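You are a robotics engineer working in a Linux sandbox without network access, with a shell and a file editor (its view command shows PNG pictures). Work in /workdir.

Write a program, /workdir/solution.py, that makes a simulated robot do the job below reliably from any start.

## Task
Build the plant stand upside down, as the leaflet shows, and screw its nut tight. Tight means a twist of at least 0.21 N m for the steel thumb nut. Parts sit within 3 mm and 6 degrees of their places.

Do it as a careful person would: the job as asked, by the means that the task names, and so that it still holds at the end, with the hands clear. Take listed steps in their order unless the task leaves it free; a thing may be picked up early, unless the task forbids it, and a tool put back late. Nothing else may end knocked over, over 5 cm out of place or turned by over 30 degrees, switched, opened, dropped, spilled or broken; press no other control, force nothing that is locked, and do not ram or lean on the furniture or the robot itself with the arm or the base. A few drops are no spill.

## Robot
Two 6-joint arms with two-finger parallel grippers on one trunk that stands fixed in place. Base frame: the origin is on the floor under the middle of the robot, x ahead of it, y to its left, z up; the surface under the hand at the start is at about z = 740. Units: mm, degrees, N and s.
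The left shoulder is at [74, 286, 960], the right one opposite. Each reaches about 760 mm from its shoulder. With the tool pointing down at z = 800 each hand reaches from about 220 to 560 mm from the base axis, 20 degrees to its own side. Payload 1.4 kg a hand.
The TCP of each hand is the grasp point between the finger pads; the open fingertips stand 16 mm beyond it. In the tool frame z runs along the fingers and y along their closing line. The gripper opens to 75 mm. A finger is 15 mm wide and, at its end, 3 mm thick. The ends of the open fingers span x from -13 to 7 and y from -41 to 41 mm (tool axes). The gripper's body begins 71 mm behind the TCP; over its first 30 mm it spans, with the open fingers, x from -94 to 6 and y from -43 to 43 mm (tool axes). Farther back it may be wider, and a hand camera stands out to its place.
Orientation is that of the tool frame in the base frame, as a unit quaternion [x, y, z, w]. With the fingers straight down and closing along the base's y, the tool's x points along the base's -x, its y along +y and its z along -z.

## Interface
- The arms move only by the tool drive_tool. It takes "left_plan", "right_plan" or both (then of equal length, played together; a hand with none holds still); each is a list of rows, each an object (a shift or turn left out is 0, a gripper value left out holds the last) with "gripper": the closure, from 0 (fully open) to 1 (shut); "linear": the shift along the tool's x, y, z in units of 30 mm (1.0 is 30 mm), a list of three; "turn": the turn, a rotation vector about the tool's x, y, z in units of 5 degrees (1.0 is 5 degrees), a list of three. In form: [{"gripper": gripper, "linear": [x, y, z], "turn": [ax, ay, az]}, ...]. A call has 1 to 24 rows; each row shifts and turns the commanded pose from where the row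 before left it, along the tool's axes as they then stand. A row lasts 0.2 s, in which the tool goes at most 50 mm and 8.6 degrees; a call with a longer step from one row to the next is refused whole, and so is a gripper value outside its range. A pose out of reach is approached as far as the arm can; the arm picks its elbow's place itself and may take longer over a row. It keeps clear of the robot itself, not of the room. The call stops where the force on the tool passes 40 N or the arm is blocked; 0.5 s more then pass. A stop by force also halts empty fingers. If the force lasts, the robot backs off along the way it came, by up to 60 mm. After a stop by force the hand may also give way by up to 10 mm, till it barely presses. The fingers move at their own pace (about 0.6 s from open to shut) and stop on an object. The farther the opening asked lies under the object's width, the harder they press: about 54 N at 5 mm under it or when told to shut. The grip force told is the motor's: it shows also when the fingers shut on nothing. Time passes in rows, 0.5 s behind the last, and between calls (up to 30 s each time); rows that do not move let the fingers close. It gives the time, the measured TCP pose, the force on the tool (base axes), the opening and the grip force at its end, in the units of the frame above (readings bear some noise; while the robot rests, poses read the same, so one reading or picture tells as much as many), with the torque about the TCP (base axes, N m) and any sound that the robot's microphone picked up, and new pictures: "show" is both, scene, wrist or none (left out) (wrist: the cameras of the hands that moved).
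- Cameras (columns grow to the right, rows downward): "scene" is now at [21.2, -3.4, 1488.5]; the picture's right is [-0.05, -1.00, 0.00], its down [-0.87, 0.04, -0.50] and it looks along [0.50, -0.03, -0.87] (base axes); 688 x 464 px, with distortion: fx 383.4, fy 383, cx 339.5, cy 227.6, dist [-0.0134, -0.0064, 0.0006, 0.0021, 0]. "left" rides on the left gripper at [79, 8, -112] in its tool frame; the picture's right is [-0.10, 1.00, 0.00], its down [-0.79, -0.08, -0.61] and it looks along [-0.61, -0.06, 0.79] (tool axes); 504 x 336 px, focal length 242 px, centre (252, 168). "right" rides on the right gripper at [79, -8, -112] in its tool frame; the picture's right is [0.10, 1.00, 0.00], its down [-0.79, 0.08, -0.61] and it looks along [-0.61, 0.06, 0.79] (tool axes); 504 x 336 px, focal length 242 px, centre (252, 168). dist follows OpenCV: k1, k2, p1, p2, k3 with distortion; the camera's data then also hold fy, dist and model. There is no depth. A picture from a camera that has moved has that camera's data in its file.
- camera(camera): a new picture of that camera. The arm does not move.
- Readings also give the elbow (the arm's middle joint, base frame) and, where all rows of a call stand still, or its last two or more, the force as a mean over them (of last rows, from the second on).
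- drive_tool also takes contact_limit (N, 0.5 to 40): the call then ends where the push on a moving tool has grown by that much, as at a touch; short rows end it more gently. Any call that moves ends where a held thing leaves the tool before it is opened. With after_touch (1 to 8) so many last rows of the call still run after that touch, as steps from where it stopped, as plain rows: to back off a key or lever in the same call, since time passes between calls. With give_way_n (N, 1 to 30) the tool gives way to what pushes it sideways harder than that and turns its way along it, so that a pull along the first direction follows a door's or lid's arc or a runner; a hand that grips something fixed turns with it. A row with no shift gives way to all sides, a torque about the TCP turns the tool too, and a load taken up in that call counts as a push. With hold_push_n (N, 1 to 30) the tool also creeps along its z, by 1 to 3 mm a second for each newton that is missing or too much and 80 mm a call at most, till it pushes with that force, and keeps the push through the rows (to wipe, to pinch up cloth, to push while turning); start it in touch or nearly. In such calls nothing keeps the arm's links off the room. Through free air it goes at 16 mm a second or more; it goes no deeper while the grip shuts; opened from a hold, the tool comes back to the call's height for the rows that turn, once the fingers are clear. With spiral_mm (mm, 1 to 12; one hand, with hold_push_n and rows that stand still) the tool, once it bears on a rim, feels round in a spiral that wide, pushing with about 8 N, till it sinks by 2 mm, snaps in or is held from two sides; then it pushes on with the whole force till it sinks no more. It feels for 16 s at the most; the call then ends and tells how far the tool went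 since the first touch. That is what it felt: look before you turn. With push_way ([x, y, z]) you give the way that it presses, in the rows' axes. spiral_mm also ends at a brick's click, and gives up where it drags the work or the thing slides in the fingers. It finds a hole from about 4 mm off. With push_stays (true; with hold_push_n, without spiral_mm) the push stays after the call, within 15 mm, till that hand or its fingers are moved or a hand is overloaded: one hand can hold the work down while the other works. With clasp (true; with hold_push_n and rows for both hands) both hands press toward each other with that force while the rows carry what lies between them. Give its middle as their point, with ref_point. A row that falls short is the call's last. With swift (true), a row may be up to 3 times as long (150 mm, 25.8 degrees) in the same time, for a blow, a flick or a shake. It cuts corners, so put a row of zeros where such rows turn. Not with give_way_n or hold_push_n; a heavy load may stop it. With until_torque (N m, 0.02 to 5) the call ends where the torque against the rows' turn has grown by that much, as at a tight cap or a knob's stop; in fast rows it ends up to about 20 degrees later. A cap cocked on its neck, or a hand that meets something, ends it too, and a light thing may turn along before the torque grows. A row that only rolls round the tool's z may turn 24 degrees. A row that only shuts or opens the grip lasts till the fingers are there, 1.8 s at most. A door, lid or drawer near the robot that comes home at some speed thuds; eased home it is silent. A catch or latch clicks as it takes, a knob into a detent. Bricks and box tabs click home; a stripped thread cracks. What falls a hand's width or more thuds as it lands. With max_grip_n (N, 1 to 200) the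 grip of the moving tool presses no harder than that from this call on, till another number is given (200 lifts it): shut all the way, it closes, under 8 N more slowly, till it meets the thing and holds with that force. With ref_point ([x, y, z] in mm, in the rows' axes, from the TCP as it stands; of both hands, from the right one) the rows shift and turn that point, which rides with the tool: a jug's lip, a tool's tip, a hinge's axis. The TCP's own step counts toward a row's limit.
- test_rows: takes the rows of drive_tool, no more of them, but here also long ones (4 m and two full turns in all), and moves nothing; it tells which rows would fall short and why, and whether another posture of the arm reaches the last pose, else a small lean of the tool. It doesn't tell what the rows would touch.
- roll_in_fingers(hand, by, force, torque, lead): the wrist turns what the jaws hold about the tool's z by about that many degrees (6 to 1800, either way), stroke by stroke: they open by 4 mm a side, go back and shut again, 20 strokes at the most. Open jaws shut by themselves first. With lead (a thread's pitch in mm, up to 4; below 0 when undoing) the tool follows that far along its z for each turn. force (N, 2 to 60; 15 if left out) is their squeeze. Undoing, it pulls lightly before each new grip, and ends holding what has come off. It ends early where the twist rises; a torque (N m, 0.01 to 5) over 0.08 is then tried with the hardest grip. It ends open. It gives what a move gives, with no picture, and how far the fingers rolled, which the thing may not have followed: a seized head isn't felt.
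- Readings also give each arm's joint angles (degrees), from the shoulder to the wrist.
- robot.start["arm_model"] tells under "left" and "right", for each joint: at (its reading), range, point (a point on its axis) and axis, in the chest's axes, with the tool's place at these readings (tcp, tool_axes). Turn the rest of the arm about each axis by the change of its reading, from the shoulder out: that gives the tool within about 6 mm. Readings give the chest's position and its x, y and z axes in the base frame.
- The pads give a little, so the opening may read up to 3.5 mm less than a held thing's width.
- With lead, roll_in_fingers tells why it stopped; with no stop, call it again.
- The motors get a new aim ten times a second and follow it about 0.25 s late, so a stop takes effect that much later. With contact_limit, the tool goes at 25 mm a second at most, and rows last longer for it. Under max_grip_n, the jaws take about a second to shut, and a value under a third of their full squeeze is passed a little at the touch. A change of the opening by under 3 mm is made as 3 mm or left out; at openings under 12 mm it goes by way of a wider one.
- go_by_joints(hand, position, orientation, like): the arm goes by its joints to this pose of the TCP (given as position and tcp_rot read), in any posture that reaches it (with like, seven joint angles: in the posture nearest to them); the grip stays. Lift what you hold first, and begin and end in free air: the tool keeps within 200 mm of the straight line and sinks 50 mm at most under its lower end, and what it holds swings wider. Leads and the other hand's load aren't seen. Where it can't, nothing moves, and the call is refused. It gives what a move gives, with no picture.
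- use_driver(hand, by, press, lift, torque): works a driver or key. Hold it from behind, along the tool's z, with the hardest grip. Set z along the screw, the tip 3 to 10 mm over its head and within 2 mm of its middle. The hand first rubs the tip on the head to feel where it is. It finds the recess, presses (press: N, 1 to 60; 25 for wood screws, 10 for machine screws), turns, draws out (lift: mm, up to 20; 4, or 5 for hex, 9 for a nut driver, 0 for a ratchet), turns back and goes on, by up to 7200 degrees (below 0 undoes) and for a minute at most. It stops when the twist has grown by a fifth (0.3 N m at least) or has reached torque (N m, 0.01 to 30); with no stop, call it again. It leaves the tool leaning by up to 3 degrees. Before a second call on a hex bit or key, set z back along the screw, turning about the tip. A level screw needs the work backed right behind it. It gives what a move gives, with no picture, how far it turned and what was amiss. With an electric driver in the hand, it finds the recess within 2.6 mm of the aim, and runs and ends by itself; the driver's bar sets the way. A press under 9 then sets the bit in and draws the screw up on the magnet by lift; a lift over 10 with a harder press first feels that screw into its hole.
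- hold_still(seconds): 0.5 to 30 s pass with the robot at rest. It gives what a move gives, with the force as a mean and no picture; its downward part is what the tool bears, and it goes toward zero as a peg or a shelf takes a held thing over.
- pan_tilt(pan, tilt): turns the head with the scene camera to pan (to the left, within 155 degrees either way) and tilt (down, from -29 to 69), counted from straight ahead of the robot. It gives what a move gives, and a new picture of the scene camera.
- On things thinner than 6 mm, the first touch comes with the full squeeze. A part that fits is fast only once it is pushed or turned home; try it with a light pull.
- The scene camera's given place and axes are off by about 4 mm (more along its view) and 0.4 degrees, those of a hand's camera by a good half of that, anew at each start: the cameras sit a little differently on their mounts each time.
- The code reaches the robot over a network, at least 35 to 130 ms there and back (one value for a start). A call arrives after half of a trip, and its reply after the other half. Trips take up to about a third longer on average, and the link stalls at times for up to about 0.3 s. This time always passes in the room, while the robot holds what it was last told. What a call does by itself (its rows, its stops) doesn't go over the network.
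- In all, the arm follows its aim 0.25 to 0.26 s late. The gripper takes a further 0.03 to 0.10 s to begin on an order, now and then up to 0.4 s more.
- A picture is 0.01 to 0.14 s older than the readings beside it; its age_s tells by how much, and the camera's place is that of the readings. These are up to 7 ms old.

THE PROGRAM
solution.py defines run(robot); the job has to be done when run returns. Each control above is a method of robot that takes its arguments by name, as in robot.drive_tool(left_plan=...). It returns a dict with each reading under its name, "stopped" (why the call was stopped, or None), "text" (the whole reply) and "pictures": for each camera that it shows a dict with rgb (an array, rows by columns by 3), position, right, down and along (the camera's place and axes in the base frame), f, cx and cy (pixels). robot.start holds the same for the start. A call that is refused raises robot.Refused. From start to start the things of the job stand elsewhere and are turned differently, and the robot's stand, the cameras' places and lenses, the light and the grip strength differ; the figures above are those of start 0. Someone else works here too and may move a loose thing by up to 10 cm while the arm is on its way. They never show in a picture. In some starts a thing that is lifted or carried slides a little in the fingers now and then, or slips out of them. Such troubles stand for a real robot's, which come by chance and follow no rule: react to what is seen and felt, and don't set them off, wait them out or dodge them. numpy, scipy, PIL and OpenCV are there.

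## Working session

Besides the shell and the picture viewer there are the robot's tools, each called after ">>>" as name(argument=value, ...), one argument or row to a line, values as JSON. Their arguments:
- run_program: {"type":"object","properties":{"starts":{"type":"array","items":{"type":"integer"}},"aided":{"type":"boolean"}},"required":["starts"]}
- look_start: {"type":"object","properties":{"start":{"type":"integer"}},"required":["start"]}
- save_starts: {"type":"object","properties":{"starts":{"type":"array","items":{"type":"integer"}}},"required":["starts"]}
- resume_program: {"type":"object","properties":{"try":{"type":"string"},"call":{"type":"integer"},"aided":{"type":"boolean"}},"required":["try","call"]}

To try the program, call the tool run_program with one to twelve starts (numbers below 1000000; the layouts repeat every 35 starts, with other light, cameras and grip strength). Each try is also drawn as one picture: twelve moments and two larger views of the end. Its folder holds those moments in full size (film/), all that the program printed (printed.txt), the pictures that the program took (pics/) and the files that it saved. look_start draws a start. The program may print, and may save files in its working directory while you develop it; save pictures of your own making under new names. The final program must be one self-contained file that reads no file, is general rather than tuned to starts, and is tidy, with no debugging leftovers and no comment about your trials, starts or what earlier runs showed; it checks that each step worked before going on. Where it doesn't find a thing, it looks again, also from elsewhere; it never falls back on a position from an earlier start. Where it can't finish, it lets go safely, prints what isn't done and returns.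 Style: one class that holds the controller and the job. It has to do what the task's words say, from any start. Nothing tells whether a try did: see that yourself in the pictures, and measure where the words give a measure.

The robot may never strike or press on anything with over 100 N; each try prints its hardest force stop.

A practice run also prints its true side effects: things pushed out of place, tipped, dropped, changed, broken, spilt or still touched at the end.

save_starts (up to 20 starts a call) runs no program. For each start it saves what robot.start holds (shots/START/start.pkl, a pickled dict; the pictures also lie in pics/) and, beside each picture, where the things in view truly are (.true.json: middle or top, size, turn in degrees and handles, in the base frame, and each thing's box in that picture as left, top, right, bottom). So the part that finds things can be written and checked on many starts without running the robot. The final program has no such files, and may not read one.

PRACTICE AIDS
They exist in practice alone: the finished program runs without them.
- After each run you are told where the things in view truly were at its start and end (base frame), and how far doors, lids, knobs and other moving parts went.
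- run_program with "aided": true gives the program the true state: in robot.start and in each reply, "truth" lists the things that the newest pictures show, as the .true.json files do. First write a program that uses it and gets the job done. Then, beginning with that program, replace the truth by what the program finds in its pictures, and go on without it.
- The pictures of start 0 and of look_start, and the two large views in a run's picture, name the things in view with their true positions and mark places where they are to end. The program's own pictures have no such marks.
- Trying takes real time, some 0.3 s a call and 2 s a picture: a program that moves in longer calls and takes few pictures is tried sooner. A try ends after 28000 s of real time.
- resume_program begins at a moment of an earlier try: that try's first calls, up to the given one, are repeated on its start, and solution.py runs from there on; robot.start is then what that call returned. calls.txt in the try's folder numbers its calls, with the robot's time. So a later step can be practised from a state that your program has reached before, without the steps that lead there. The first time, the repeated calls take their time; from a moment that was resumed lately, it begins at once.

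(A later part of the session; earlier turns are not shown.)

```bash
cd /workdir; cat p/10_geometry.py p/20_shapes.py p/25_hand.py
```

```text
"""Builds the plant stand upside down and screws its nut tight.

The parts are found by colour and measured by fitting their outlines to the edges in the pictures.
One Kalman filter holds the parts' places together with the errors of the arms and the cameras.
Poses are 4 x 4 matrices in mm. Angles are degrees, except in twists (shift, then rotation vector).
"""
import heapq

import cv2
import numpy as np
from scipy.spatial.transform import Rotation


# ---------------------------------------------------------------- poses

def unit(v):
    v = np.asarray(v, float)
    return v / (np.linalg.norm(v, axis=-1, keepdims=True) + 1e-12)


def identity(shape=()):
    return np.broadcast_to(np.eye(4), shape + (4, 4)).copy()


def shift(x=0.0, y=0.0, z=0.0):
    T = identity(np.broadcast(x, y, z).shape)
    T[..., 0, 3], T[..., 1, 3], T[..., 2, 3] = x, y, z
    return T


def turn(axis, angle):
    angle = np.radians(angle)
    i, j = (axis + 1) % 3, (axis + 2) % 3
    T = identity(np.shape(angle))
    T[..., i, i] = T[..., j, j] = np.cos(angle)
    T[..., j, i], T[..., i, j] = np.sin(angle), -np.sin(angle)
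    return T


def rx(angle):
    return turn(0, angle)


def ry(angle):
    return turn(1, angle)


def rz(angle):
    return turn(2, angle)


def frame(rotation, position=(0, 0, 0)):
    T = np.eye(4)
    T[:3, :3], T[:3, 3] = rotation, position
    return T


def inv(T):
    return np.linalg.inv(T)


def apply(T, points):
    """The points as moved by a pose, or by each pose of a stack."""
    points = np.asarray(points, float)
    return points @ np.swapaxes(T[..., :3, :3], -1, -2) + (T[:3, 3] if T.ndim == 2 else T[..., None, :3, 3])


def motion(step):
    return frame(cv2.Rodrigues(np.asarray(step[3:], float))[0], step[:3])


def twist(T):
    return np.r_[T[:3, 3], Rotation.from_matrix(T[:3, :3]).as_rotvec()]


def adjoint(T):
    """Carries a twist from the axes of T to the axes that T is given in."""
    R = T[:3, :3]
    return np.block([[R, np.cross(T[:3, 3], R.T).T], [np.zeros((3, 3)), R]])


def spread(mm, degrees):
    """The covariance of a twist with these standard deviations (one for all three axes, or one each)."""
    return np.diag(np.r_[np.broadcast_to(mm, 3), np.radians(np.broadcast_to(degrees, 3))] ** 2)


def turned(T, covariance):
    """A covariance given along the outer axes, as seen along the axes of T."""
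    R = np.kron(np.eye(2), T[:3, :3])
    return R.T @ covariance @ R


def heading(T):
    return np.degrees(np.arctan2(T[..., 1, 0], T[..., 0, 0]))


def tilt(T):
    return np.degrees(np.arccos(np.clip(T[..., 2, 2], -1, 1)))


def angle_of(T):
    return np.degrees(np.arccos(np.clip((np.trace(T, axis1=-2, axis2=-1) - 2) / 2, -1, 1)))


def wrap(angle, period=360):
    return (angle + period / 2) % period - period / 2


def grid(*axes):
    return [a.ravel() for a in np.meshgrid(*axes, indexing='ij')]


def between(A, B, mm, degrees):
    """Poses on the straight way from A (left out) to B, in steps no longer than given."""
    step = twist(inv(A) @ B)
    count = int(max(np.linalg.norm(step[:3]) / mm, np.degrees(np.linalg.norm(step[3:])) / degrees)) + 1
    return np.array([A @ motion(step * i / count) for i in range(1, count + 1)])


# ---------------------------------------------------------------- arms

SIDE = {'left': 1.0, 'right': -1.0}
OTHER = {'left': 'right', 'right': 'left'}
DOWN = ry(180)
JOINT_RANGE = np.array([[-148, -88, 25, -88, 2, -118], [173, 118, 175, 88, 178, 118]])
JOINT_PLAY = np.array([0.13, 0, 0, 0, 0.08, 0])
JOINT_DRAG = np.array([0.13, 0.2, 0.2, 0.18, 0.17, 0.17])
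JOINT_STIFFNESS = np.array([80, 80, 80, 10, 10, 10])  # N m per radian
MOUNT = {'left': shift(79.5, 7.8, -112.85) @ rz(95.6) @ rx(-37.74),
         'right': shift(79.55, -7.8, -111.2) @ rz(84.43) @ rx(-37.74)}


def shoulder(hand):
    return shift(60, 300 * SIDE[hand], 960)


def links(hand, q):
    """The frames behind the six joints and the tool's frame, for joint angles or a stack of them."""
    s = SIDE[hand]
    q = np.moveaxis(np.asarray(q, float), -1, 0)
    steps = [shoulder(hand) @ rz(-s * q[0]), shift(20) @ ry(q[1]), shift(z=264) @ ry(q[2]),
             shift(-60, 0, 245) @ ry(q[3]), shift(z=74) @ rx(-s * q[4]), ry(q[5]),
             shift(44, -166.3 * s) @ rx(90 * s)]
    for i in range(1, 7):
        steps[i] = steps[i - 1] @ steps[i]
    return steps


def screws(hand, q):
    """The twist of the tool, in base axes, for a degree at each joint."""
    s = SIDE[hand]
    axes = [(0, 0, -s), (0, 1, 0), (0, 1, 0), (0, 1, 0), (-s, 0, 0), (0, 1, 0)]
    return np.radians([adjoint(T)[:, 3:] @ axis for T, axis in zip(links(hand, q), axes)]).T


def bend(hand, q, point, force, torque=(0, 0, 0)):
    """The degrees by which the joints' aims must lead for the tool to exert a force at a point and a torque (N m)."""
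    moment = np.cross(apply(links(hand, q)[6], point), force) + 1000 * np.asarray(torque)
    return np.degrees(np.degrees(np.r_[force, moment] @ screws(hand, q)) / 1000 / JOINT_STIFFNESS)


def levers(hand, q):
    """How far the hand stands out from each joint that its weight bends, as a share of the reach."""
    frames = links(hand, q)
    middle = (frames[6] @ shift(-44, 0, -100))[..., :3, 3]
    result = np.zeros(np.shape(q))
    for i in (1, 2, 3):
        result[..., i] = ((middle - frames[i][..., :3, 3]) * frames[0][..., :3, 0]).sum(-1) / 500
    return result


def joints_for(hand, T):
    """The joint angles for a tool pose or a stack of them. Out of reach, the elbow comes out straight."""
    s = SIDE[hand]
    x, z = T[..., :3, 0], T[..., :3, 2]
    wrist = T[..., :3, 3] - 166.3 * z - 44 * x - shoulder(hand)[:3, 3]
    bearing = np.arctan2(wrist[..., 1], wrist[..., 0])
    plane = rz(np.degrees(bearing))
    outward, across = plane[..., :3, 0], plane[..., :3, 1]
    pitch = (np.arctan2((z * outward).sum(-1), z[..., 2]) + np.pi / 4) % (2 * np.pi) - np.pi / 4
    q5 = np.arccos(np.clip(-s * (z * across).sum(-1), -1, 1))
    r = np.hypot(wrist[..., 0], wrist[..., 1]) - 20 - 74 * np.sin(pitch)
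    h = wrist[..., 2] - 74 * np.cos(pitch)
    upper, fore = 264.0, np.hypot(60, 245)
    bend = np.arccos(np.clip((r * r + h * h - upper ** 2 - fore ** 2) / (2 * upper * fore), -1, 1))
    q2 = np.arctan2(r, h) - np.arctan2(fore * np.sin(bend), upper + fore * np.cos(bend))
    q3 = bend + np.arctan2(60, 245)
    plain = (plane @ ry(np.degrees(pitch)))[..., :3, 0]
    q6 = -s * np.arctan2((np.cross(plain, x) * z).sum(-1), (plain * x).sum(-1))
    return np.degrees(np.stack([-s * bearing, q2, q3, pitch - q2 - q3, q5, q6], -1))


def joint_room(q):
    """Degrees left to the nearest end of a joint's range."""
    return np.minimum(q - JOINT_RANGE[0], JOINT_RANGE[1] - q).min(-1)


def tool_reading(reply, hand):
    return frame(Rotation.from_quat(reply[hand + '_tcp_rot']).as_matrix(), reply[hand + '_position'])


def camera_reading(picture):
    axes = np.array([picture['right'], picture['down'], picture['along']], float).T
    return frame(Rotation.from_matrix(axes).as_matrix(), picture['position'])


# ---------------------------------------------------------------- shapes
# A mesh holds edges, the normals of the two faces at each edge, and triangles.
# A solid is a box with rounded upright edges: its pose, its half sizes and the rounding.

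def loft(rings):
    """A closed mesh through rings of equally many points."""
    V = np.asarray(rings, float)
    following = np.roll(V, -1, 1)
    caps = [-np.cross(V[0], following[0]).sum(0), np.cross(V[-1], following[-1]).sum(0)]
    if caps[1] @ (V[-1] - V[-2]).mean(0) < caps[0] @ (V[1] - V[0]).mean(0):
        return loft(V[:, ::-1])

    def capped(middle, first, last):
        return np.concatenate([np.broadcast_to(first, V[:1].shape), middle, np.broadcast_to(last, V[:1].shape)])

    def rows(*sets):
        return np.concatenate([np.stack(s, 2).reshape(-1, len(s), 3) for s in sets])

    N = unit(capped(np.cross(following[1:] - V[:-1], V[1:] - following[:-1]), *caps))
    W = capped(V, V[0].mean(0), V[-1].mean(0))
    X = np.roll(W, -1, 1)
    return {'edges': rows((V, following), (V[:-1], V[1:])),
            'normals': rows((N[:-1], N[1:]), (np.roll(N[1:-1], 1, 1), N[1:-1])),
            'faces': rows((W[1:-1], X[1:-1], X[2:]), (W[:-2], X[1:-1], W[1:-1]))}


def ring(radius, z, count=12, x=0.0):
    a = np.arange(count) * 2 * np.pi / count
    radius *= 1 + (np.pi / count) ** 2 / 3
    return np.c_[x + radius * np.cos(a), radius * np.sin(a), np.full(count, z)]


def rectangle(x0, x1, y0, y1, z):
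    return np.array([[x1, y1, z], [x0, y1, z], [x0, y0, z], [x1, y0, z]], float)


def square(half, z):
    return rectangle(-half, half, -half, half, z)


def lathe(profile, count=24, x=0.0):
    return loft([ring(radius, z, count, x) for radius, z in profile])


def box(x0, x1, y0, y1, z0, z1):
    return loft([rectangle(x0, x1, y0, y1, z) for z in (z0, z1)])


def rim(points, normal, closed=True):
    """The rim of a hole in a face with this normal."""
    edges = np.stack([points, np.roll(points, -1, 0)], 1).astype(float)[:None if closed else -1]
    return {'edges': edges, 'normals': np.tile([normal, np.zeros(3)], (len(edges), 1, 1)),
            'faces': np.zeros((0, 3, 3))}


def join(*meshes):
    return {key: np.concatenate([mesh[key] for mesh in meshes]) for key in meshes[0]}


def placed(T, mesh):
    return {'edges': apply(T, mesh['edges']), 'normals': mesh['normals'] @ T[:3, :3].T,
            'faces': apply(T, mesh['faces'])}


def skin(mesh, spacing):
    """Points about this far apart all over a mesh, its corners first."""
    weights = np.array([(i, j, 14 - i - j) for i in range(15) for j in range(15 - i)]) / 14
    points = np.concatenate([mesh['faces'].reshape(-1, 3), (weights @ mesh['faces']).reshape(-1, 3)])
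    return points[np.unique(np.round(points / spacing), axis=0, return_index=True)[1]]


def block(x0, x1, y0, y1, z0, z1, rounding=0.0, pose=np.eye(4)):
    return (pose @ shift((x0 + x1) / 2, (y0 + y1) / 2, (z0 + z1) / 2),
            np.array([x1 - x0, y1 - y0, z1 - z0]) / 2, rounding)


def post(radius, z0, z1, x=0.0, pose=np.eye(4)):
    return block(x - radius, x + radius, -radius, radius, z0, z1, radius, pose)


def corners(solid):
    """The lower and the upper ring of a solid."""
    pose, half, rounding = solid
    angle = np.radians(np.arange(16) * 22.5 + 11.25 if rounding else np.arange(4) * 90 + 45)
    around = np.c_[np.cos(angle), np.sin(angle)]
    around = np.sign(around) * (half[:2] - rounding) + around * rounding
    return apply(pose, [np.c_[around, np.full(len(around), z)] for z in (-half[2], half[2])])


def distance(points, solids, far=60.0):
    """The signed distance of each point from the nearest solid, or far if that is less."""
    result = np.full(len(points), far)
    x, y, z = np.ascontiguousarray(points.T)
    for pose, half, rounding in solids:
        (cx, cy, cz), (ex, ey, ez) = pose[:3, 3], np.abs(pose[:3, :3]) @ half + far
        near = np.flatnonzero(np.abs(z - cz) < ez)
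        near = near[(np.abs(x[near] - cx) < ex) & (np.abs(y[near] - cy) < ey)]
        out = np.abs((points[near] - pose[:3, 3]) @ pose[:3, :3]) - half + [rounding, rounding, 0]
        side = signed_length(out[:, 0], out[:, 1]) - rounding
        result[near] = np.minimum(result[near], signed_length(side, out[:, 2]))
    return result


def signed_length(a, b):
    return np.hypot(np.maximum(a, 0), np.maximum(b, 0)) + np.minimum(np.maximum(a, b), 0)


# ---------------------------------------------------------------- the kit
# Each thing's frame lies in the middle of its underside. A leg's lies at the foot of its dovetail's
# neck, with x along the leg. The board's lies on its upper face, with x away from the robot.

UP = np.array([0.0, 0.0, 1.0])
BOARD_THICKNESS = 12.0
ROD_TIP = 173.0
LEG_LOWER = [(0, 0), (8.8, 1.6), (17.6, 4.0), (27.1, 7.5), (35.4, 14.6), (44.5, 24.4), (53.1, 38.5),
             (60.3, 53.9), (66.5, 68.4), (74.8, 79.5), (83.9, 87.3), (88.0, 97.3)]
LEG_UPPER = [(0, 39.2), (6.0, 39.2), (12.1, 39.2), (18.5, 39.7), (24.9, 42.8), (32.9, 49.4), (39.5, 59.0),
             (46.1, 70.3), (52.1, 82.0), (58.0, 90.0), (66.2, 97.3), (74.0, 97.3)]


def pillar_mesh():
    def around(points, z):
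        return np.concatenate([apply(rz(90 * k), [(x, y, z) for x, y in points]) for k in range(4)])

    side = [(24.05, -12), (24.05, -3.8), (13.85, -6.9), (13.85, 6.9), (24.05, 3.8), (24.05, 12)]
    head = loft([around([side[0], side[-1]], z) for z in (81, 127)])
    below = head['edges'][:, :, 2].min(1) < 126
    head['edges'], head['normals'] = head['edges'][below], head['normals'][below]
    slot = rim([(24, -3.8, 127), (24, -3.8, 87), (24, 3.8, 87), (24, 3.8, 127)], (1, 0, 0), closed=False)
    tenon = loft([square(10.5, -0.3), square(12, 2.8), square(12, 15.7)])
    shaft = lathe([(19.9, 15.7), (19.9, 21.7), (14, 26.6), (13.4, 33), (14.4, 40), (17.7, 52), (19.3, 64), (15.3, 73),
                   (15.4, 81)])
    return join(head, rim(around(side, 127), UP), *[placed(rz(90 * k), slot) for k in range(4)],
                rim(ring(4.3, 127), UP), rim(ring(4.3, -0.3), -UP), tenon, shaft)


def leg_mesh():
    body = loft([[(a, -6.8, b), (a, 6.8, b), (c, 6.8, d), (c, -6.8, d)] for (a, b), (c, d) in zip(LEG_LOWER, LEG_UPPER)])
    dovetail = loft([[(0, -neck, z), (0, neck, z), (-length, wide, z), (-length, -wide, z)]
                     for z, neck, wide, length in ((-0.2, 2, 5.4, 9.9), (2.8, 3.5, 6.8, 10.95), (39.5, 3.5, 6.8, 10.95))])
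    return join(body, dovetail)


def leg_solids():
    solids = [block(-11, 0, -7, 7, 0, 39.5)]
    for i in range(0, 11, 2):
        (x, z), (a, b), angle = cv2.minAreaRect(np.float32(LEG_LOWER[i:i + 3] + LEG_UPPER[i:i + 3]))
        solids.append(block(-a / 2, a / 2, -7, 7, -b / 2, b / 2, pose=shift(x, 0, z) @ ry(-angle)))
    return solids


def board_mesh():
    ends = rectangle(-160, 160, -400, 400, 0)
    border = np.concatenate([np.linspace(ends[i - 1], ends[i], 10, endpoint=False) for i in range(4)])
    return loft([border - BOARD_THICKNESS * UP, border])


MESH = {
    'top': join(lathe([(83.1, 0), (86.85, 4.1), (86.8, 8.9), (80.8, 15.7)], 72),
                lathe([(3.8, 15.7), (3.8, ROD_TIP - 2), (3, ROD_TIP)], 12),
                *[lathe([(3.75, 15.7), (3.75, 26), (3, 29)], 12, x) for x in (-48, 48)]),
    'cleat': join(box(-65, 65, -22, 22, 0, 18),
                  *[rim(hole, UP * way) for z, way in ((18, 1), (0, -1))
                    for hole in (square(12.2, z), ring(4.25, z, x=48), ring(4.25, z, x=-48))]),
    'pillar': pillar_mesh(),
    'leg': leg_mesh(),
    'plate': join(lathe([(30, 0), (30, 2.9)], 40), lathe([(10.45, 2.9), (10.45, 12)]), rim(ring(4, 12), UP),
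                  rim(ring(4, 0), -UP)),
    'nut': join(lathe([(14.85, 0), (14.85, 17)], 32), rim(ring(3.6, 17), UP), rim(ring(3.6, 0), -UP)),
    'board': board_mesh(),
    'rack': join(box(-43, 43, -117, 117, 0, 3.7), box(-39, -14.8, -114, 114, 3.7, 32),
                 box(18.9, 27.5, -114, 114, 3.7, 21.4)),
    'socket': join(box(-45, 45, -45, 45, 0, 4), box(-30, 30, -30, 30, 4, 22), rim(square(12.7, 22), UP)),
}
SOLIDS = {
    'top': [post(86.7, 0, 16), post(3.8, 16, ROD_TIP), post(3.8, 16, 29, 48), post(3.8, 16, 29, -48)],
    'cleat': [block(-65, 65, -22, 22, 0, 18)],
    'pillar': [block(-12, 12, -12, 12, 0, 16), post(19.9, 16, 24), post(14.5, 24, 45), post(18, 45, 81),
               block(-24, 24, -24, 24, 81, 127, 20)],
    'leg': leg_solids(),
    'plate': [post(30, 0, 2.9), post(10.45, 2.9, 12)],
    'nut': [post(14.85, 0, 17)],
    'board': [block(-160, 160, -400, 400, -BOARD_THICKNESS, 0)],
    'rack': [block(-43, 43, -117, 117, 0, 3.7), block(-39, -14.8, -114, 114, 0, 32),
             block(18.9, 27.5, -114, 114, 0, 21.4)],
    'socket': [block(-45, 45, -45, 45, 0, 4), block(-30, 30, -30, 30, 0, 22)],
}
SKIN = {kind: skin(mesh, 8) for kind, mesh in MESH.items()}
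WEIGHT = {'top': 2.8, 'cleat': 0.6, 'pillar': 0.8, 'leg': 0.3, 'plate': 0.9, 'nut': 0.85}
LEGS = ['leg1', 'leg2', 'leg3', 'leg4']
PARTS = ['top', 'cleat', 'pillar', *LEGS, 'plate', 'nut']
HOLDERS = {'rack': shift(-1, -254), 'socket': shift(80, 290)}
IN_RACK = {leg: shift(-14.3, 84 - 56 * i, 9.5) @ ry(0.7) for i, leg in enumerate(LEGS)}
TABLE = block(-900, 900, -1200, 1200, -100, -BOARD_THICKNESS)
LEAFLET = block(0, 150, -340, 340, 0, 290, pose=shift(192, 0, -BOARD_THICKNESS) @ ry(12))


def kind_of(name):
    return name.rstrip('1234')


# ---------------------------------------------------------------- the robot's body
# A finger's sections, from its tip to its root: z, the two ends in x, and the inner and outer face in y.

FINGER = np.array([(14.5, -5.3, 6.3, 0, 2.4), (1.6, -16.3, 6.3, -0.15, 4.6), (-13.4, -29.8, 6.3, 0.7, 7.5),
                   (-33.4, -47.9, 6.3, 2, 16.1), (-56.4, -86, 6.3, 3.4, 25.5)])
FINGER_BULK = np.array([(16, -11, 7, 0, 3.5), (1.6, -18, 7.3, 0, 5.6), (-13.4, -31, 7.5, 0, 8.7),
                        (-33.4, -50, 7.5, 0, 17.5), (-56.4, -90, 7.5, 0, 27), (-70, -90, 7.5, 0, 28)])
FULL_OPENING = 75.0
PALM = block(-94, 8, -50, 50, -100, -57)
MOTOR = post(33, -200, -100, -44)
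STALK = block(-15, 85, -10, 10, -140, -122)
ARM_SOLIDS = [post(55, -60, 45), post(48, -45, 305), block(-98, 35, -42, 42, -35, 275, 35), post(42, -35, 112)]
ARM_BALLS = [(1, 50, [(0, 0, 130), (0, 0, 200), (0, 0, 264)]),
             (2, 48, [(-45, 0, 30), (-60, 0, 85), (-60, 0, 140), (-60, 0, 195), (-60, 0, 245)]),
             (3, 45, [(0, 0, 37), (0, 0, 74)])]
TRUNK = [block(-200, 130, -385, 385, 865, 905), block(-120, 40, -60, 60, 905, 1560)]


def finger_mesh(opening, side, sections):
    return loft([rectangle(x0, x1, side * (opening / 2 + inner), side * (opening / 2 + outer), z)
                 for z, x0, x1, inner, outer in sections])


def fingers_mesh(opening, sections):
    return join(finger_mesh(opening, 1, sections), finger_mesh(opening, -1, sections))


def lens_solid(hand):
    return block(-14, 14, -14, 14, -24, 2, pose=MOUNT[hand])


def finger_solids(opening):
    return [block(root[1], root[2], *sorted((s * opening / 2, s * (opening / 2 + root[4]))), root[0], tip[0])
            for tip, root in zip(FINGER_BULK, FINGER_BULK[1:]) for s in (1, -1)]


def moved_solids(T, solids):
    return [(T @ pose, half, rounding) for pose, half, rounding in solids]


def faces_of(solids):
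    return np.concatenate([loft(corners(solid))['faces'] for solid in solids])


FINGER_SKIN = np.r_[rectangle(-11, 7, 0, 3.5, 16), skin(finger_mesh(0, 1, FINGER_BULK), 8)]
BODY_SKIN = {hand: skin({'faces': faces_of([PALM, MOTOR, STALK, lens_solid(hand)])}, 13) for hand in SIDE}


def hand_skin(hand, opening):
    finger = FINGER_SKIN + [0, opening / 2, 0]
    return np.r_[finger, finger * [1, -1, 1], BODY_SKIN[hand]]
```

```bash
cd /workdir; cat p/30_vision.py p/35_colour.py p/37_grasps.py
```

```text
# ---------------------------------------------------------------- edges in pictures

def project(picture, points):
    """The pixels of points given in the camera's axes."""
    xy = points[..., :2] / np.maximum(points[..., 2:], 1e-3)
    if 'dist' in picture:
        k1, k2, p1, p2, k3 = picture['dist']
        a, b, r = xy[..., 0], xy[..., 1], np.minimum((xy ** 2).sum(-1), 2.0)
        gain = 1 + r * (k1 + r * (k2 + r * k3))
        xy = np.stack([a * gain + 2 * p1 * a * b + p2 * (r + 2 * a * a),
                       b * gain + p1 * (r + 2 * b * b) + 2 * p2 * a * b], -1)
    return xy * [picture['f'], picture.get('fy', picture['f'])] + [picture['cx'] - 0.5, picture['cy'] - 0.5]


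def ray(picture, pixel):
    """The direction of a pixel in the camera's axes."""
    direction = UP.copy()
    for _ in range(6):
        direction[:2] += (pixel - project(picture, direction)) / picture['f']
    return unit(direction)


def in_picture(picture, pixels, border=2):
    rows, columns = picture['rgb'].shape[:2]
    return (pixels > border).all(-1) & (pixels < [columns - 1 - border, rows - 1 - border]).all(-1)


def hidden(points, faces, slack=0.6):
    """Which points lie behind one of the triangles, all in the camera's axes."""
    if not len(points):
        return np.zeros(0, bool)
    seen = points[:, :2] / points[:, 2:]
    flat = faces[..., :2] / np.maximum(faces[..., 2:], 1e-3)
    faces = faces[(flat.max(1) > seen.min(0)).all(1) & (flat.min(1) < seen.max(0)).all(1)]
    sides = np.stack([np.cross(faces[:, i - 2], faces[:, i - 1]) for i in range(3)])
    volume = (sides[0] * faces[:, 0]).sum(1)
    sides = np.float32(sides[:, volume < -1e-6] / volume[volume < -1e-6, None])
    nearer = np.float32(points - slack * unit(points))
    a, b, c = (nearer @ side.T for side in sides)
    return ((a >= 0) & (b >= 0) & (c >= 0) & (a + b + c > 1)).any(1)


def outline(picture, mesh, T, screen, spacing=2.5):
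    """Points on the visible edges of a mesh that stands at T before the camera, behind the triangles of screen."""
    edges, normals = apply(T, mesh['edges']), mesh['normals'] @ T[:3, :3].T
    middle, run = edges.mean(1), edges[:, 1] - edges[:, 0]
    facing = -(normals * unit(middle)[:, None]).sum(2)
    border = facing.prod(1) < 0
    crease = (normals.prod(1).sum(1) < 0.8) & (facing.max(1) > 0.12)
    steps = np.linalg.norm(np.cross(run, middle), axis=1) / np.maximum((middle ** 2).sum(1), 3600)
    steps *= picture['f'] / spacing
    count = np.maximum(np.round(steps), 1).astype(int) * ((border | crease) & (steps > 0.05))
    edge = np.repeat(np.arange(len(edges)), count)
    share = (np.arange(len(edge)) - (np.cumsum(count) - count)[edge] + 0.5) / count[edge]
    points = edges[edge, 0] + run[edge] * share[:, None]
    keep = (points[:, 2] > 20) & in_picture(picture, project(picture, points))
    keep[keep] = ~hidden(points[keep], np.concatenate([screen, apply(T, mesh['faces'])]))
    edge, points = edge[keep], points[keep]
    pixels = project(picture, points)
    across = unit(project(picture, points + 1e-3 * run[edge]) - pixels)[:, ::-1] * [1, -1]
    outward = project(picture, points + 1e-2 * normals[edge].sum(1)) - pixels
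    across *= np.where((across * outward).sum(1) < 0, -1, 1)[:, None]
    nudges = [apply(T @ motion(1e-5 * step) @ inv(T), points) for step in np.eye(6)]
    slopes = ((project(picture, np.array(nudges)) - pixels) * across).sum(2).T / 1e-5
    return {'pixels': pixels, 'across': across, 'slopes': slopes, 'border': border[edge],
            'weight': np.minimum(steps[edge] / count[edge], 1)}


def edges_near(picture, line, reach, count):
    """The strongest edges across each point of an outline: their offsets, strengths and signs."""
    if 'smooth' not in picture:
        picture['smooth'] = cv2.GaussianBlur(np.float32(picture['rgb']), (0, 0), 0.6)
    offsets = np.arange(-reach - 1, reach + 1.01, 0.5)
    along = line['across'][:, ::-1] * [-1, 1]
    colours = 0
    for aside in (-1, 0, 1):
        at = np.float32((line['pixels'] + aside * along)[:, None] + offsets[:, None] * line['across'][:, None])
        colours += cv2.remap(picture['smooth'], at, None, cv2.INTER_CUBIC, borderMode=cv2.BORDER_REPLICATE) / 3
    change = colours[:, 2:] - colours[:, :-2]
    size = np.linalg.norm(change, axis=2)
    peaks = size[:, 1:-1] * (size[:, 1:-1] >= size[:, :-2]) * (size[:, 1:-1] > size[:, 2:])
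    row, best = np.arange(len(size))[:, None], np.argsort(-peaks, 1)[:, :count]
    before, at_peak, after = size[row, best], size[row, best + 1], size[row, best + 2]
    finer = np.clip(0.25 * (before - after) / np.minimum(before - 2 * at_peak + after, -1e-6), -0.25, 0.25)
    return offsets[best + 2] + finer, peaks[row, best], np.tanh(change[row, best + 1].sum(2) / 30)


def sharpness(strength):
    return strength ** 2 / (strength ** 2 + 64)


def coarse_step(picture, line, mean, covariance, rng, count=500):
    """The twist, within its spread, that lays the most of an outline on edges. Found by sampling."""
    slopes, weight = line['slopes'], line['weight']
    root = np.linalg.cholesky(covariance + 1e-14 * np.eye(6))
    power, axes = np.linalg.eigh((slopes @ root).T * weight @ (slopes @ root) / weight.sum())
    basis, scale = root @ axes[:, power > 0.05], np.sqrt(power[power > 0.05])
    width = np.sqrt(power.sum())
    reach = int(min(3 * width + 2 + np.abs(slopes @ mean).mean(), 26))
    offset, strength, _ = edges_near(picture, line, reach, 6)
    steps = np.arange(-reach - 8, reach + 8.01, 0.5, dtype=np.float32)
    effect, start = np.float32(slopes @ basis).T, np.float32(slopes @ mean - steps[0])
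    tries = rng.normal(size=(4 * count, len(scale)))
    tries[0] = 0
    for blur in np.geomspace(np.clip(width / 3, 0.9, 3.5), 0.9, 6):
        table = (sharpness(strength)[..., None] * np.exp(-(steps - offset[..., None]) ** 2 / (2 * blur ** 2))).max(1)
        cells = np.clip(((np.float32(tries) @ effect + start) * 2 + 0.5).astype(np.int32), 0, len(steps) - 1)
        score = 0.3 * table[np.arange(len(table)), cells] @ weight - 0.5 * (tries ** 2).sum(1)
        best = tries[np.argsort(-score)[:30]]
        jitter = rng.normal(size=(count, len(scale))) * np.minimum(blur / scale / np.sqrt(len(scale)), 0.6)
        tries = np.r_[best, best[rng.integers(30, size=count)] + jitter]
    return mean + basis @ best[0]


def fit_outline(picture, mesh, expected, covariance, screen, rng, spacing=2.5):
    """Fits a mesh to a picture, from its expected pose before the camera. None if too little of it shows.

    Gives the pose, what the picture alone tells about the twist to it (as information matrix and vector),
    the share of the outline that lies on edges, and the outline's length in points.
    """
    T, prior = expected, inv(covariance + 1e-14 * np.eye(6))
    for stage in range(4):
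        line = outline(picture, mesh, T, screen, spacing)
        slopes, weight, back = line['slopes'], line['weight'], twist(inv(T) @ expected)
        if weight.sum() < 6:
            return None
        width = np.sqrt(weight @ ((slopes @ covariance) * slopes).sum(1) / weight.sum())
        if stage < 2 and width * 0.25 ** stage > 0.9:
            T = T @ motion(coarse_step(picture, line, np.zeros(6), covariance * 0.0625 ** stage, rng))
            continue
        offsets, strengths, signs = edges_near(picture, line, 3, 3)
        rows, step = np.arange(len(weight)), np.zeros(10)
        design = np.c_[slopes, line['across'], line['border'], np.zeros(len(rows))]
        for tolerance in (1.1, 0.9, 0.7, 0.6, 0.6):
            miss = offsets - (design @ step)[:, None]
            liking = np.minimum(strengths, 40) * (strengths > 4) * np.exp(-miss ** 2 / (2 * tolerance ** 2))
            pick = liking.argmax(1)
            trust = weight * liking[rows, pick] / (liking.sum(1) + 6)
            trust *= 4 / (1 + trust.sum() / 200)
            design[:, 9] = signs[rows, pick]
            # The last four unknowns take up errors that the whole outline shares: shift, swelling and glare.
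            matrix = design.T * trust @ design + np.diag(np.r_[np.zeros(6), 70, 70, 60, 40])
            vector = design.T * trust @ offsets[rows, pick]
            step = np.linalg.solve(matrix + np.pad(prior, (0, 4)), vector + np.pad(prior @ back, (0, 4)))
        T = T @ motion(step[:6])
        if np.abs(slopes @ step[:6]).max() < 0.8:
            break
    shared = matrix[:6, 6:] @ inv(matrix[6:, 6:])
    information = matrix[:6, :6] - shared @ matrix[6:, :6]
    on_edge = (sharpness(strengths) * np.exp(-(offsets - (design @ step)[:, None]) ** 2 / 1.3)).max(1)
    return {'pose': T, 'information': information, 'vector': vector[:6] - shared @ vector[6:] - information @ back,
            'support': weight @ on_edge / weight.sum(), 'length': weight.sum(),
            'surprise': (step[:6] - back) @ prior @ (step[:6] - back)}


# ---------------------------------------------------------------- colours and resting poses

def colour_features(rgb):
    """Red over green, blue over green and brightness, as logarithms."""
    red, green, blue = np.moveaxis(np.log(np.float32(rgb) + 8), -1, 0)
    return np.stack([red - green, blue - green, green], -1)


def ramp(value, zero, one):
    return np.clip((value - zero) / (one - zero), 0, 1)


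def sample(image, pixels):
    return image[np.round(pixels[..., 1]).astype(int), np.round(pixels[..., 0]).astype(int)]


def tint_map(kind, picture, board_colour, pixels_per_mm):
    """How well each pixel's colour, taken relative to the board's, suits a kind of part: 0 to 1."""
    features = colour_features(cv2.GaussianBlur(picture['rgb'], (0, 0), 0.6))
    red, blue, light = np.moveaxis(features - board_colour, -1, 0)
    if kind in ('top', 'pillar'):
        return ramp(red - 0.12 * np.clip(-light, -0.5, 0), 0.33, 0.45) * ramp(light, -1.5, -0.9) * ramp(blue, -0.7, -0.5)
    if kind == 'leg':
        return ramp(red, 0.15, 0.27) * ramp(light, -0.2, -0.6)
    window = 2 * int(pixels_per_mm * {'cleat': 80, 'plate': 70, 'nut': 36}[kind]) + 1
    ground = colour_features(cv2.medianBlur(picture['rgb'], min(window, 151)))
    odd = ramp(np.linalg.norm((features - ground) * [1, 1, 0.22], axis=-1), 0.05, 0.13) * ramp(red, 0.03, 0.09)
    if kind == 'cleat':
        return odd * ramp(red, 0.42, 0.32) * ramp(light, -0.1, 0.3) * ramp(blue, -0.45, -0.3)
    if kind == 'plate':
        return odd * np.maximum(ramp(blue + 0.8 * red, 0.05, -0.1), 0.75 * ramp(light, 0.3, 0.55))
    return odd * ramp(red, 0.34, 0.26) * ramp(blue, -0.22, -0.12)


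def cover(picture, solids):
    """A mask of the pixels that solids, given in the camera's axes, cover."""
    image = np.zeros(picture['rgb'].shape[:2], np.uint8)
    for solid in solids:
        points = corners(solid).reshape(-1, 3)
        points = points[points[:, 2] > 15]
        if len(points) > 2:
            hull = cv2.convexHull(np.int32(np.clip(project(picture, points), -3000, 3000) * 16))
            cv2.fillConvexPoly(image, hull, 1, shift=4)
    return image


def overlap(mask, tint, free, reach):
    """Slides a silhouette by up to reach pixels to where it holds the most tint and has the least around it."""
    u, v, width, height = cv2.boundingRect(mask)
    if min(width, height) < 3:
        return 0, np.zeros(2)
    band = max(min(width, height) // 7, 2)
    inside = np.float32(np.pad(mask[v:v + height, u:u + width], band))
    around = cv2.dilate(inside, np.ones((2 * band + 1, 2 * band + 1))) - inside
    tint, free = (np.float32(np.pad(image, band + reach)[v:v + height + 2 * (band + reach),
                                                         u:u + width + 2 * (band + reach)]) for image in (tint, free))

    def mean(template):
        shown = cv2.matchTemplate(free, template, cv2.TM_CCORR)
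        return cv2.matchTemplate(tint, template, cv2.TM_CCORR) / np.maximum(shown, 0.6 * template.sum())

    score = mean(inside) - mean(around)
    row, column = np.unravel_index(score.argmax(), score.shape)
    return score[row, column], np.array([column, row]) - reach


def halved(picture):
    """A picture at half its size."""
    small = {key: picture[key] / 2 for key in ('f', 'fy', 'cx', 'cy') if key in picture}
    return {**small, 'rgb': cv2.resize(picture['rgb'], None, fx=0.5, fy=0.5, interpolation=cv2.INTER_AREA)}


# How each part can rest: its pose on a flat surface, and the turn after which its silhouette repeats.
RESTS = {
    'top': [(np.eye(4), 0)],
    'cleat': [(np.eye(4), 180), (shift(0, 9, 22) @ rx(90), 180)],
    'pillar': [(np.eye(4), 0), (shift(-70, 0, 18.6) @ ry(86.3), 360), (shift(z=127) @ rx(180), 0)],
    'leg': [(shift(-35, 45, 7) @ rx(90), 360), (shift(-35, -45, 7) @ rx(-90), 360)],
    'plate': [(np.eye(4), 0), (shift(z=12) @ rx(180), 0)],
    'nut': [(np.eye(4), 0), (shift(-8.5, 0, 14.85) @ ry(90), 180)],
}
# The turn about its own axis after which a part with a round silhouette looks the same again.
SPIN = {'top': 180, 'pillar': 90}
MIDDLE = {kind: points.mean(0) for kind, points in SKIN.items()}


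def supported(kind, local, eye):
    """The ways a part seen from eye at this pose on the board's plane may lie: on the board, beside it or across
    its edge. Each comes with the spread of its height and tilt."""
    middle = apply(local, MIDDLE[kind])
    axis = np.argmax(np.abs(middle[:2]) - [160, 400])
    outward = np.eye(3)[axis] * np.sign(middle[axis])
    edge, lower = outward * (160, 400)[axis], shift(z=-BOARD_THICKNESS)
    points = apply(local, SKIN[kind])
    foot = (points[points[:, 2] < BOARD_THICKNESS] - edge) @ outward
    lean = np.arcsin(BOARD_THICKNESS / max(foot.max(), 18))
    tipped = shift(*edge) @ motion(np.r_[0, 0, 0, np.cross(UP, outward) * lean]) @ shift(*-edge)
    ways = []
    for change in (np.eye(4), lower, tipped):
        now = apply(change, middle)
        sight = eye + (middle - eye) * (now[2] - eye[2]) / (middle[2] - eye[2])
        beyond, moved = (sight - edge) @ outward, foot + (sight - middle) @ outward
        if change is lower:
            possible = moved.min() > -7
        elif change is tipped:
            possible = beyond > -7 and moved.min() < 4
        else:
            possible = beyond < 7
        if possible:
            ways.append((shift(*(sight - now)) @ change @ local, change is tipped))
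    unsure = len(ways) > 1 or tilt(local) > 20
    return [(pose, 5 if unsure or leans else 0.3, np.degrees(lean) / 3 if leans else 3 if unsure else 0.25)
            for pose, leans in ways]


# ---------------------------------------------------------------- grasps and seats

def pinch(x, lowest, bearing, lean):
    """Tool poses on a part: the pads' ends are centred over x, the lowest corner of a fingertip is at a height,
    and the fingers lean toward a bearing, with the camera behind them."""
    angle = np.radians(lean)
    drop = 6 * np.cos(angle) + np.maximum(7 * np.sin(angle), -9 * np.sin(angle))
    return shift(x, 0, lowest + drop) @ rz(bearing) @ ry(-lean) @ DOWN @ shift(z=-10)


def grasps_of(kind):
    """The ways to hold a kind of part: tool poses in its frame, the widths held, and what each way costs."""
    around = np.arange(0, 360, 15)
    if kind == 'top':
        bearing, lean = grid(around, np.arange(0, 51, 10))
        return pinch(0, 150, bearing, lean), np.full(len(lean), 7.6), lean / 60
    if kind == 'cleat':
        x, bearing, lean = grid(np.arange(-54, 55, 6), [0, 180], np.arange(-30, 46, 5))
        return pinch(x, 3, bearing, lean), np.full(len(x), 44), np.abs(x) / 25 + np.abs(lean) / 60
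    if kind == 'pillar':
        bearing, lean = grid(np.arange(0, 360, 45), np.arange(0, 111, 5))
        tools = shift(z=101) @ rz(bearing) @ ry(-lean) @ DOWN @ shift(3, 0, -4)
        return tools, np.where(bearing % 90, 51, 48), np.abs(lean - 35) / 50
    if kind == 'leg':
        x, lowest, lean = grid([20, 24, 28], [14, 17, 20], [10, 14, 18, 22, 26, 30])
        return pinch(x, lowest, 0, lean), np.full(len(x), 14), (lowest - 14) / 12 + np.abs(lean - 18) / 20
    bearing, lean = grid(around, np.arange(0, 46, 5))
    if kind == 'plate':
        return pinch(0, 4, bearing, lean), np.full(len(lean), 20.9), lean / 25
    return pinch(0, 3, bearing, lean), np.full(len(lean), 29.7), lean / 30


GRASPS = {kind: grasps_of(kind) for kind in RESTS}
ROUND = ('top', 'plate', 'nut')

# Where each part belongs: on which part, in which poses, and how far above these it first meets the stand.
SEATS = {
    'cleat': ('top', shift(z=15.8) @ rz(np.array([0, 180])), ROD_TIP - 15.8),
    'pillar': ('top', shift(z=17.9) @ rz(np.arange(0, 360, 90)), ROD_TIP - 17.9),
    'leg': ('pillar', rz(np.arange(0, 360, 90)) @ shift(25.0, 0, 87.2), 39.8),
    'plate': ('top', shift(z=144.9) @ rz(np.arange(0, 360, 15)), ROD_TIP - 144.9),
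    'nut': ('top', shift(z=156.9) @ rz(np.arange(0, 360, 15)), ROD_TIP - 156.9),
}


def backed_off(tools, mm):
    """Tool poses drawn back from a grasp, half along the fingers and half upward."""
    return shift(*np.moveaxis(mm * unit(UP - tools[..., :3, 2]), -1, 0)) @ tools


def opening_for(kind, width):
    return min(width + (20 if kind == 'leg' else 26), FULL_OPENING)


GATES = {kind: 13.2 if kind == 'cleat' else depth for kind, (_, _, depth) in SEATS.items()}
WATCHED = {'cleat': [(48, 0, 18), (-48, 0, 18), (0, 0, 18)], 'pillar': [(0, 0, 0), (0, 0, 25), (0, 0, -10)],
           'leg': [(-6, 0, 0), (-6, 0, 30), (-24, 0, 0), (30, 0, 15)], 'plate': [(0, 0, 0), (0, 0, -20)],
           'nut': [(0, 0, 0), (0, 0, -10)]}
EASY = {'cleat': 3.0, 'pillar': 1.3, 'leg': 1.0, 'plate': 1.6, 'nut': 1.2}


def level(T):
    return shift(T[0, 3], T[1, 3]) @ rz(heading(T))
```

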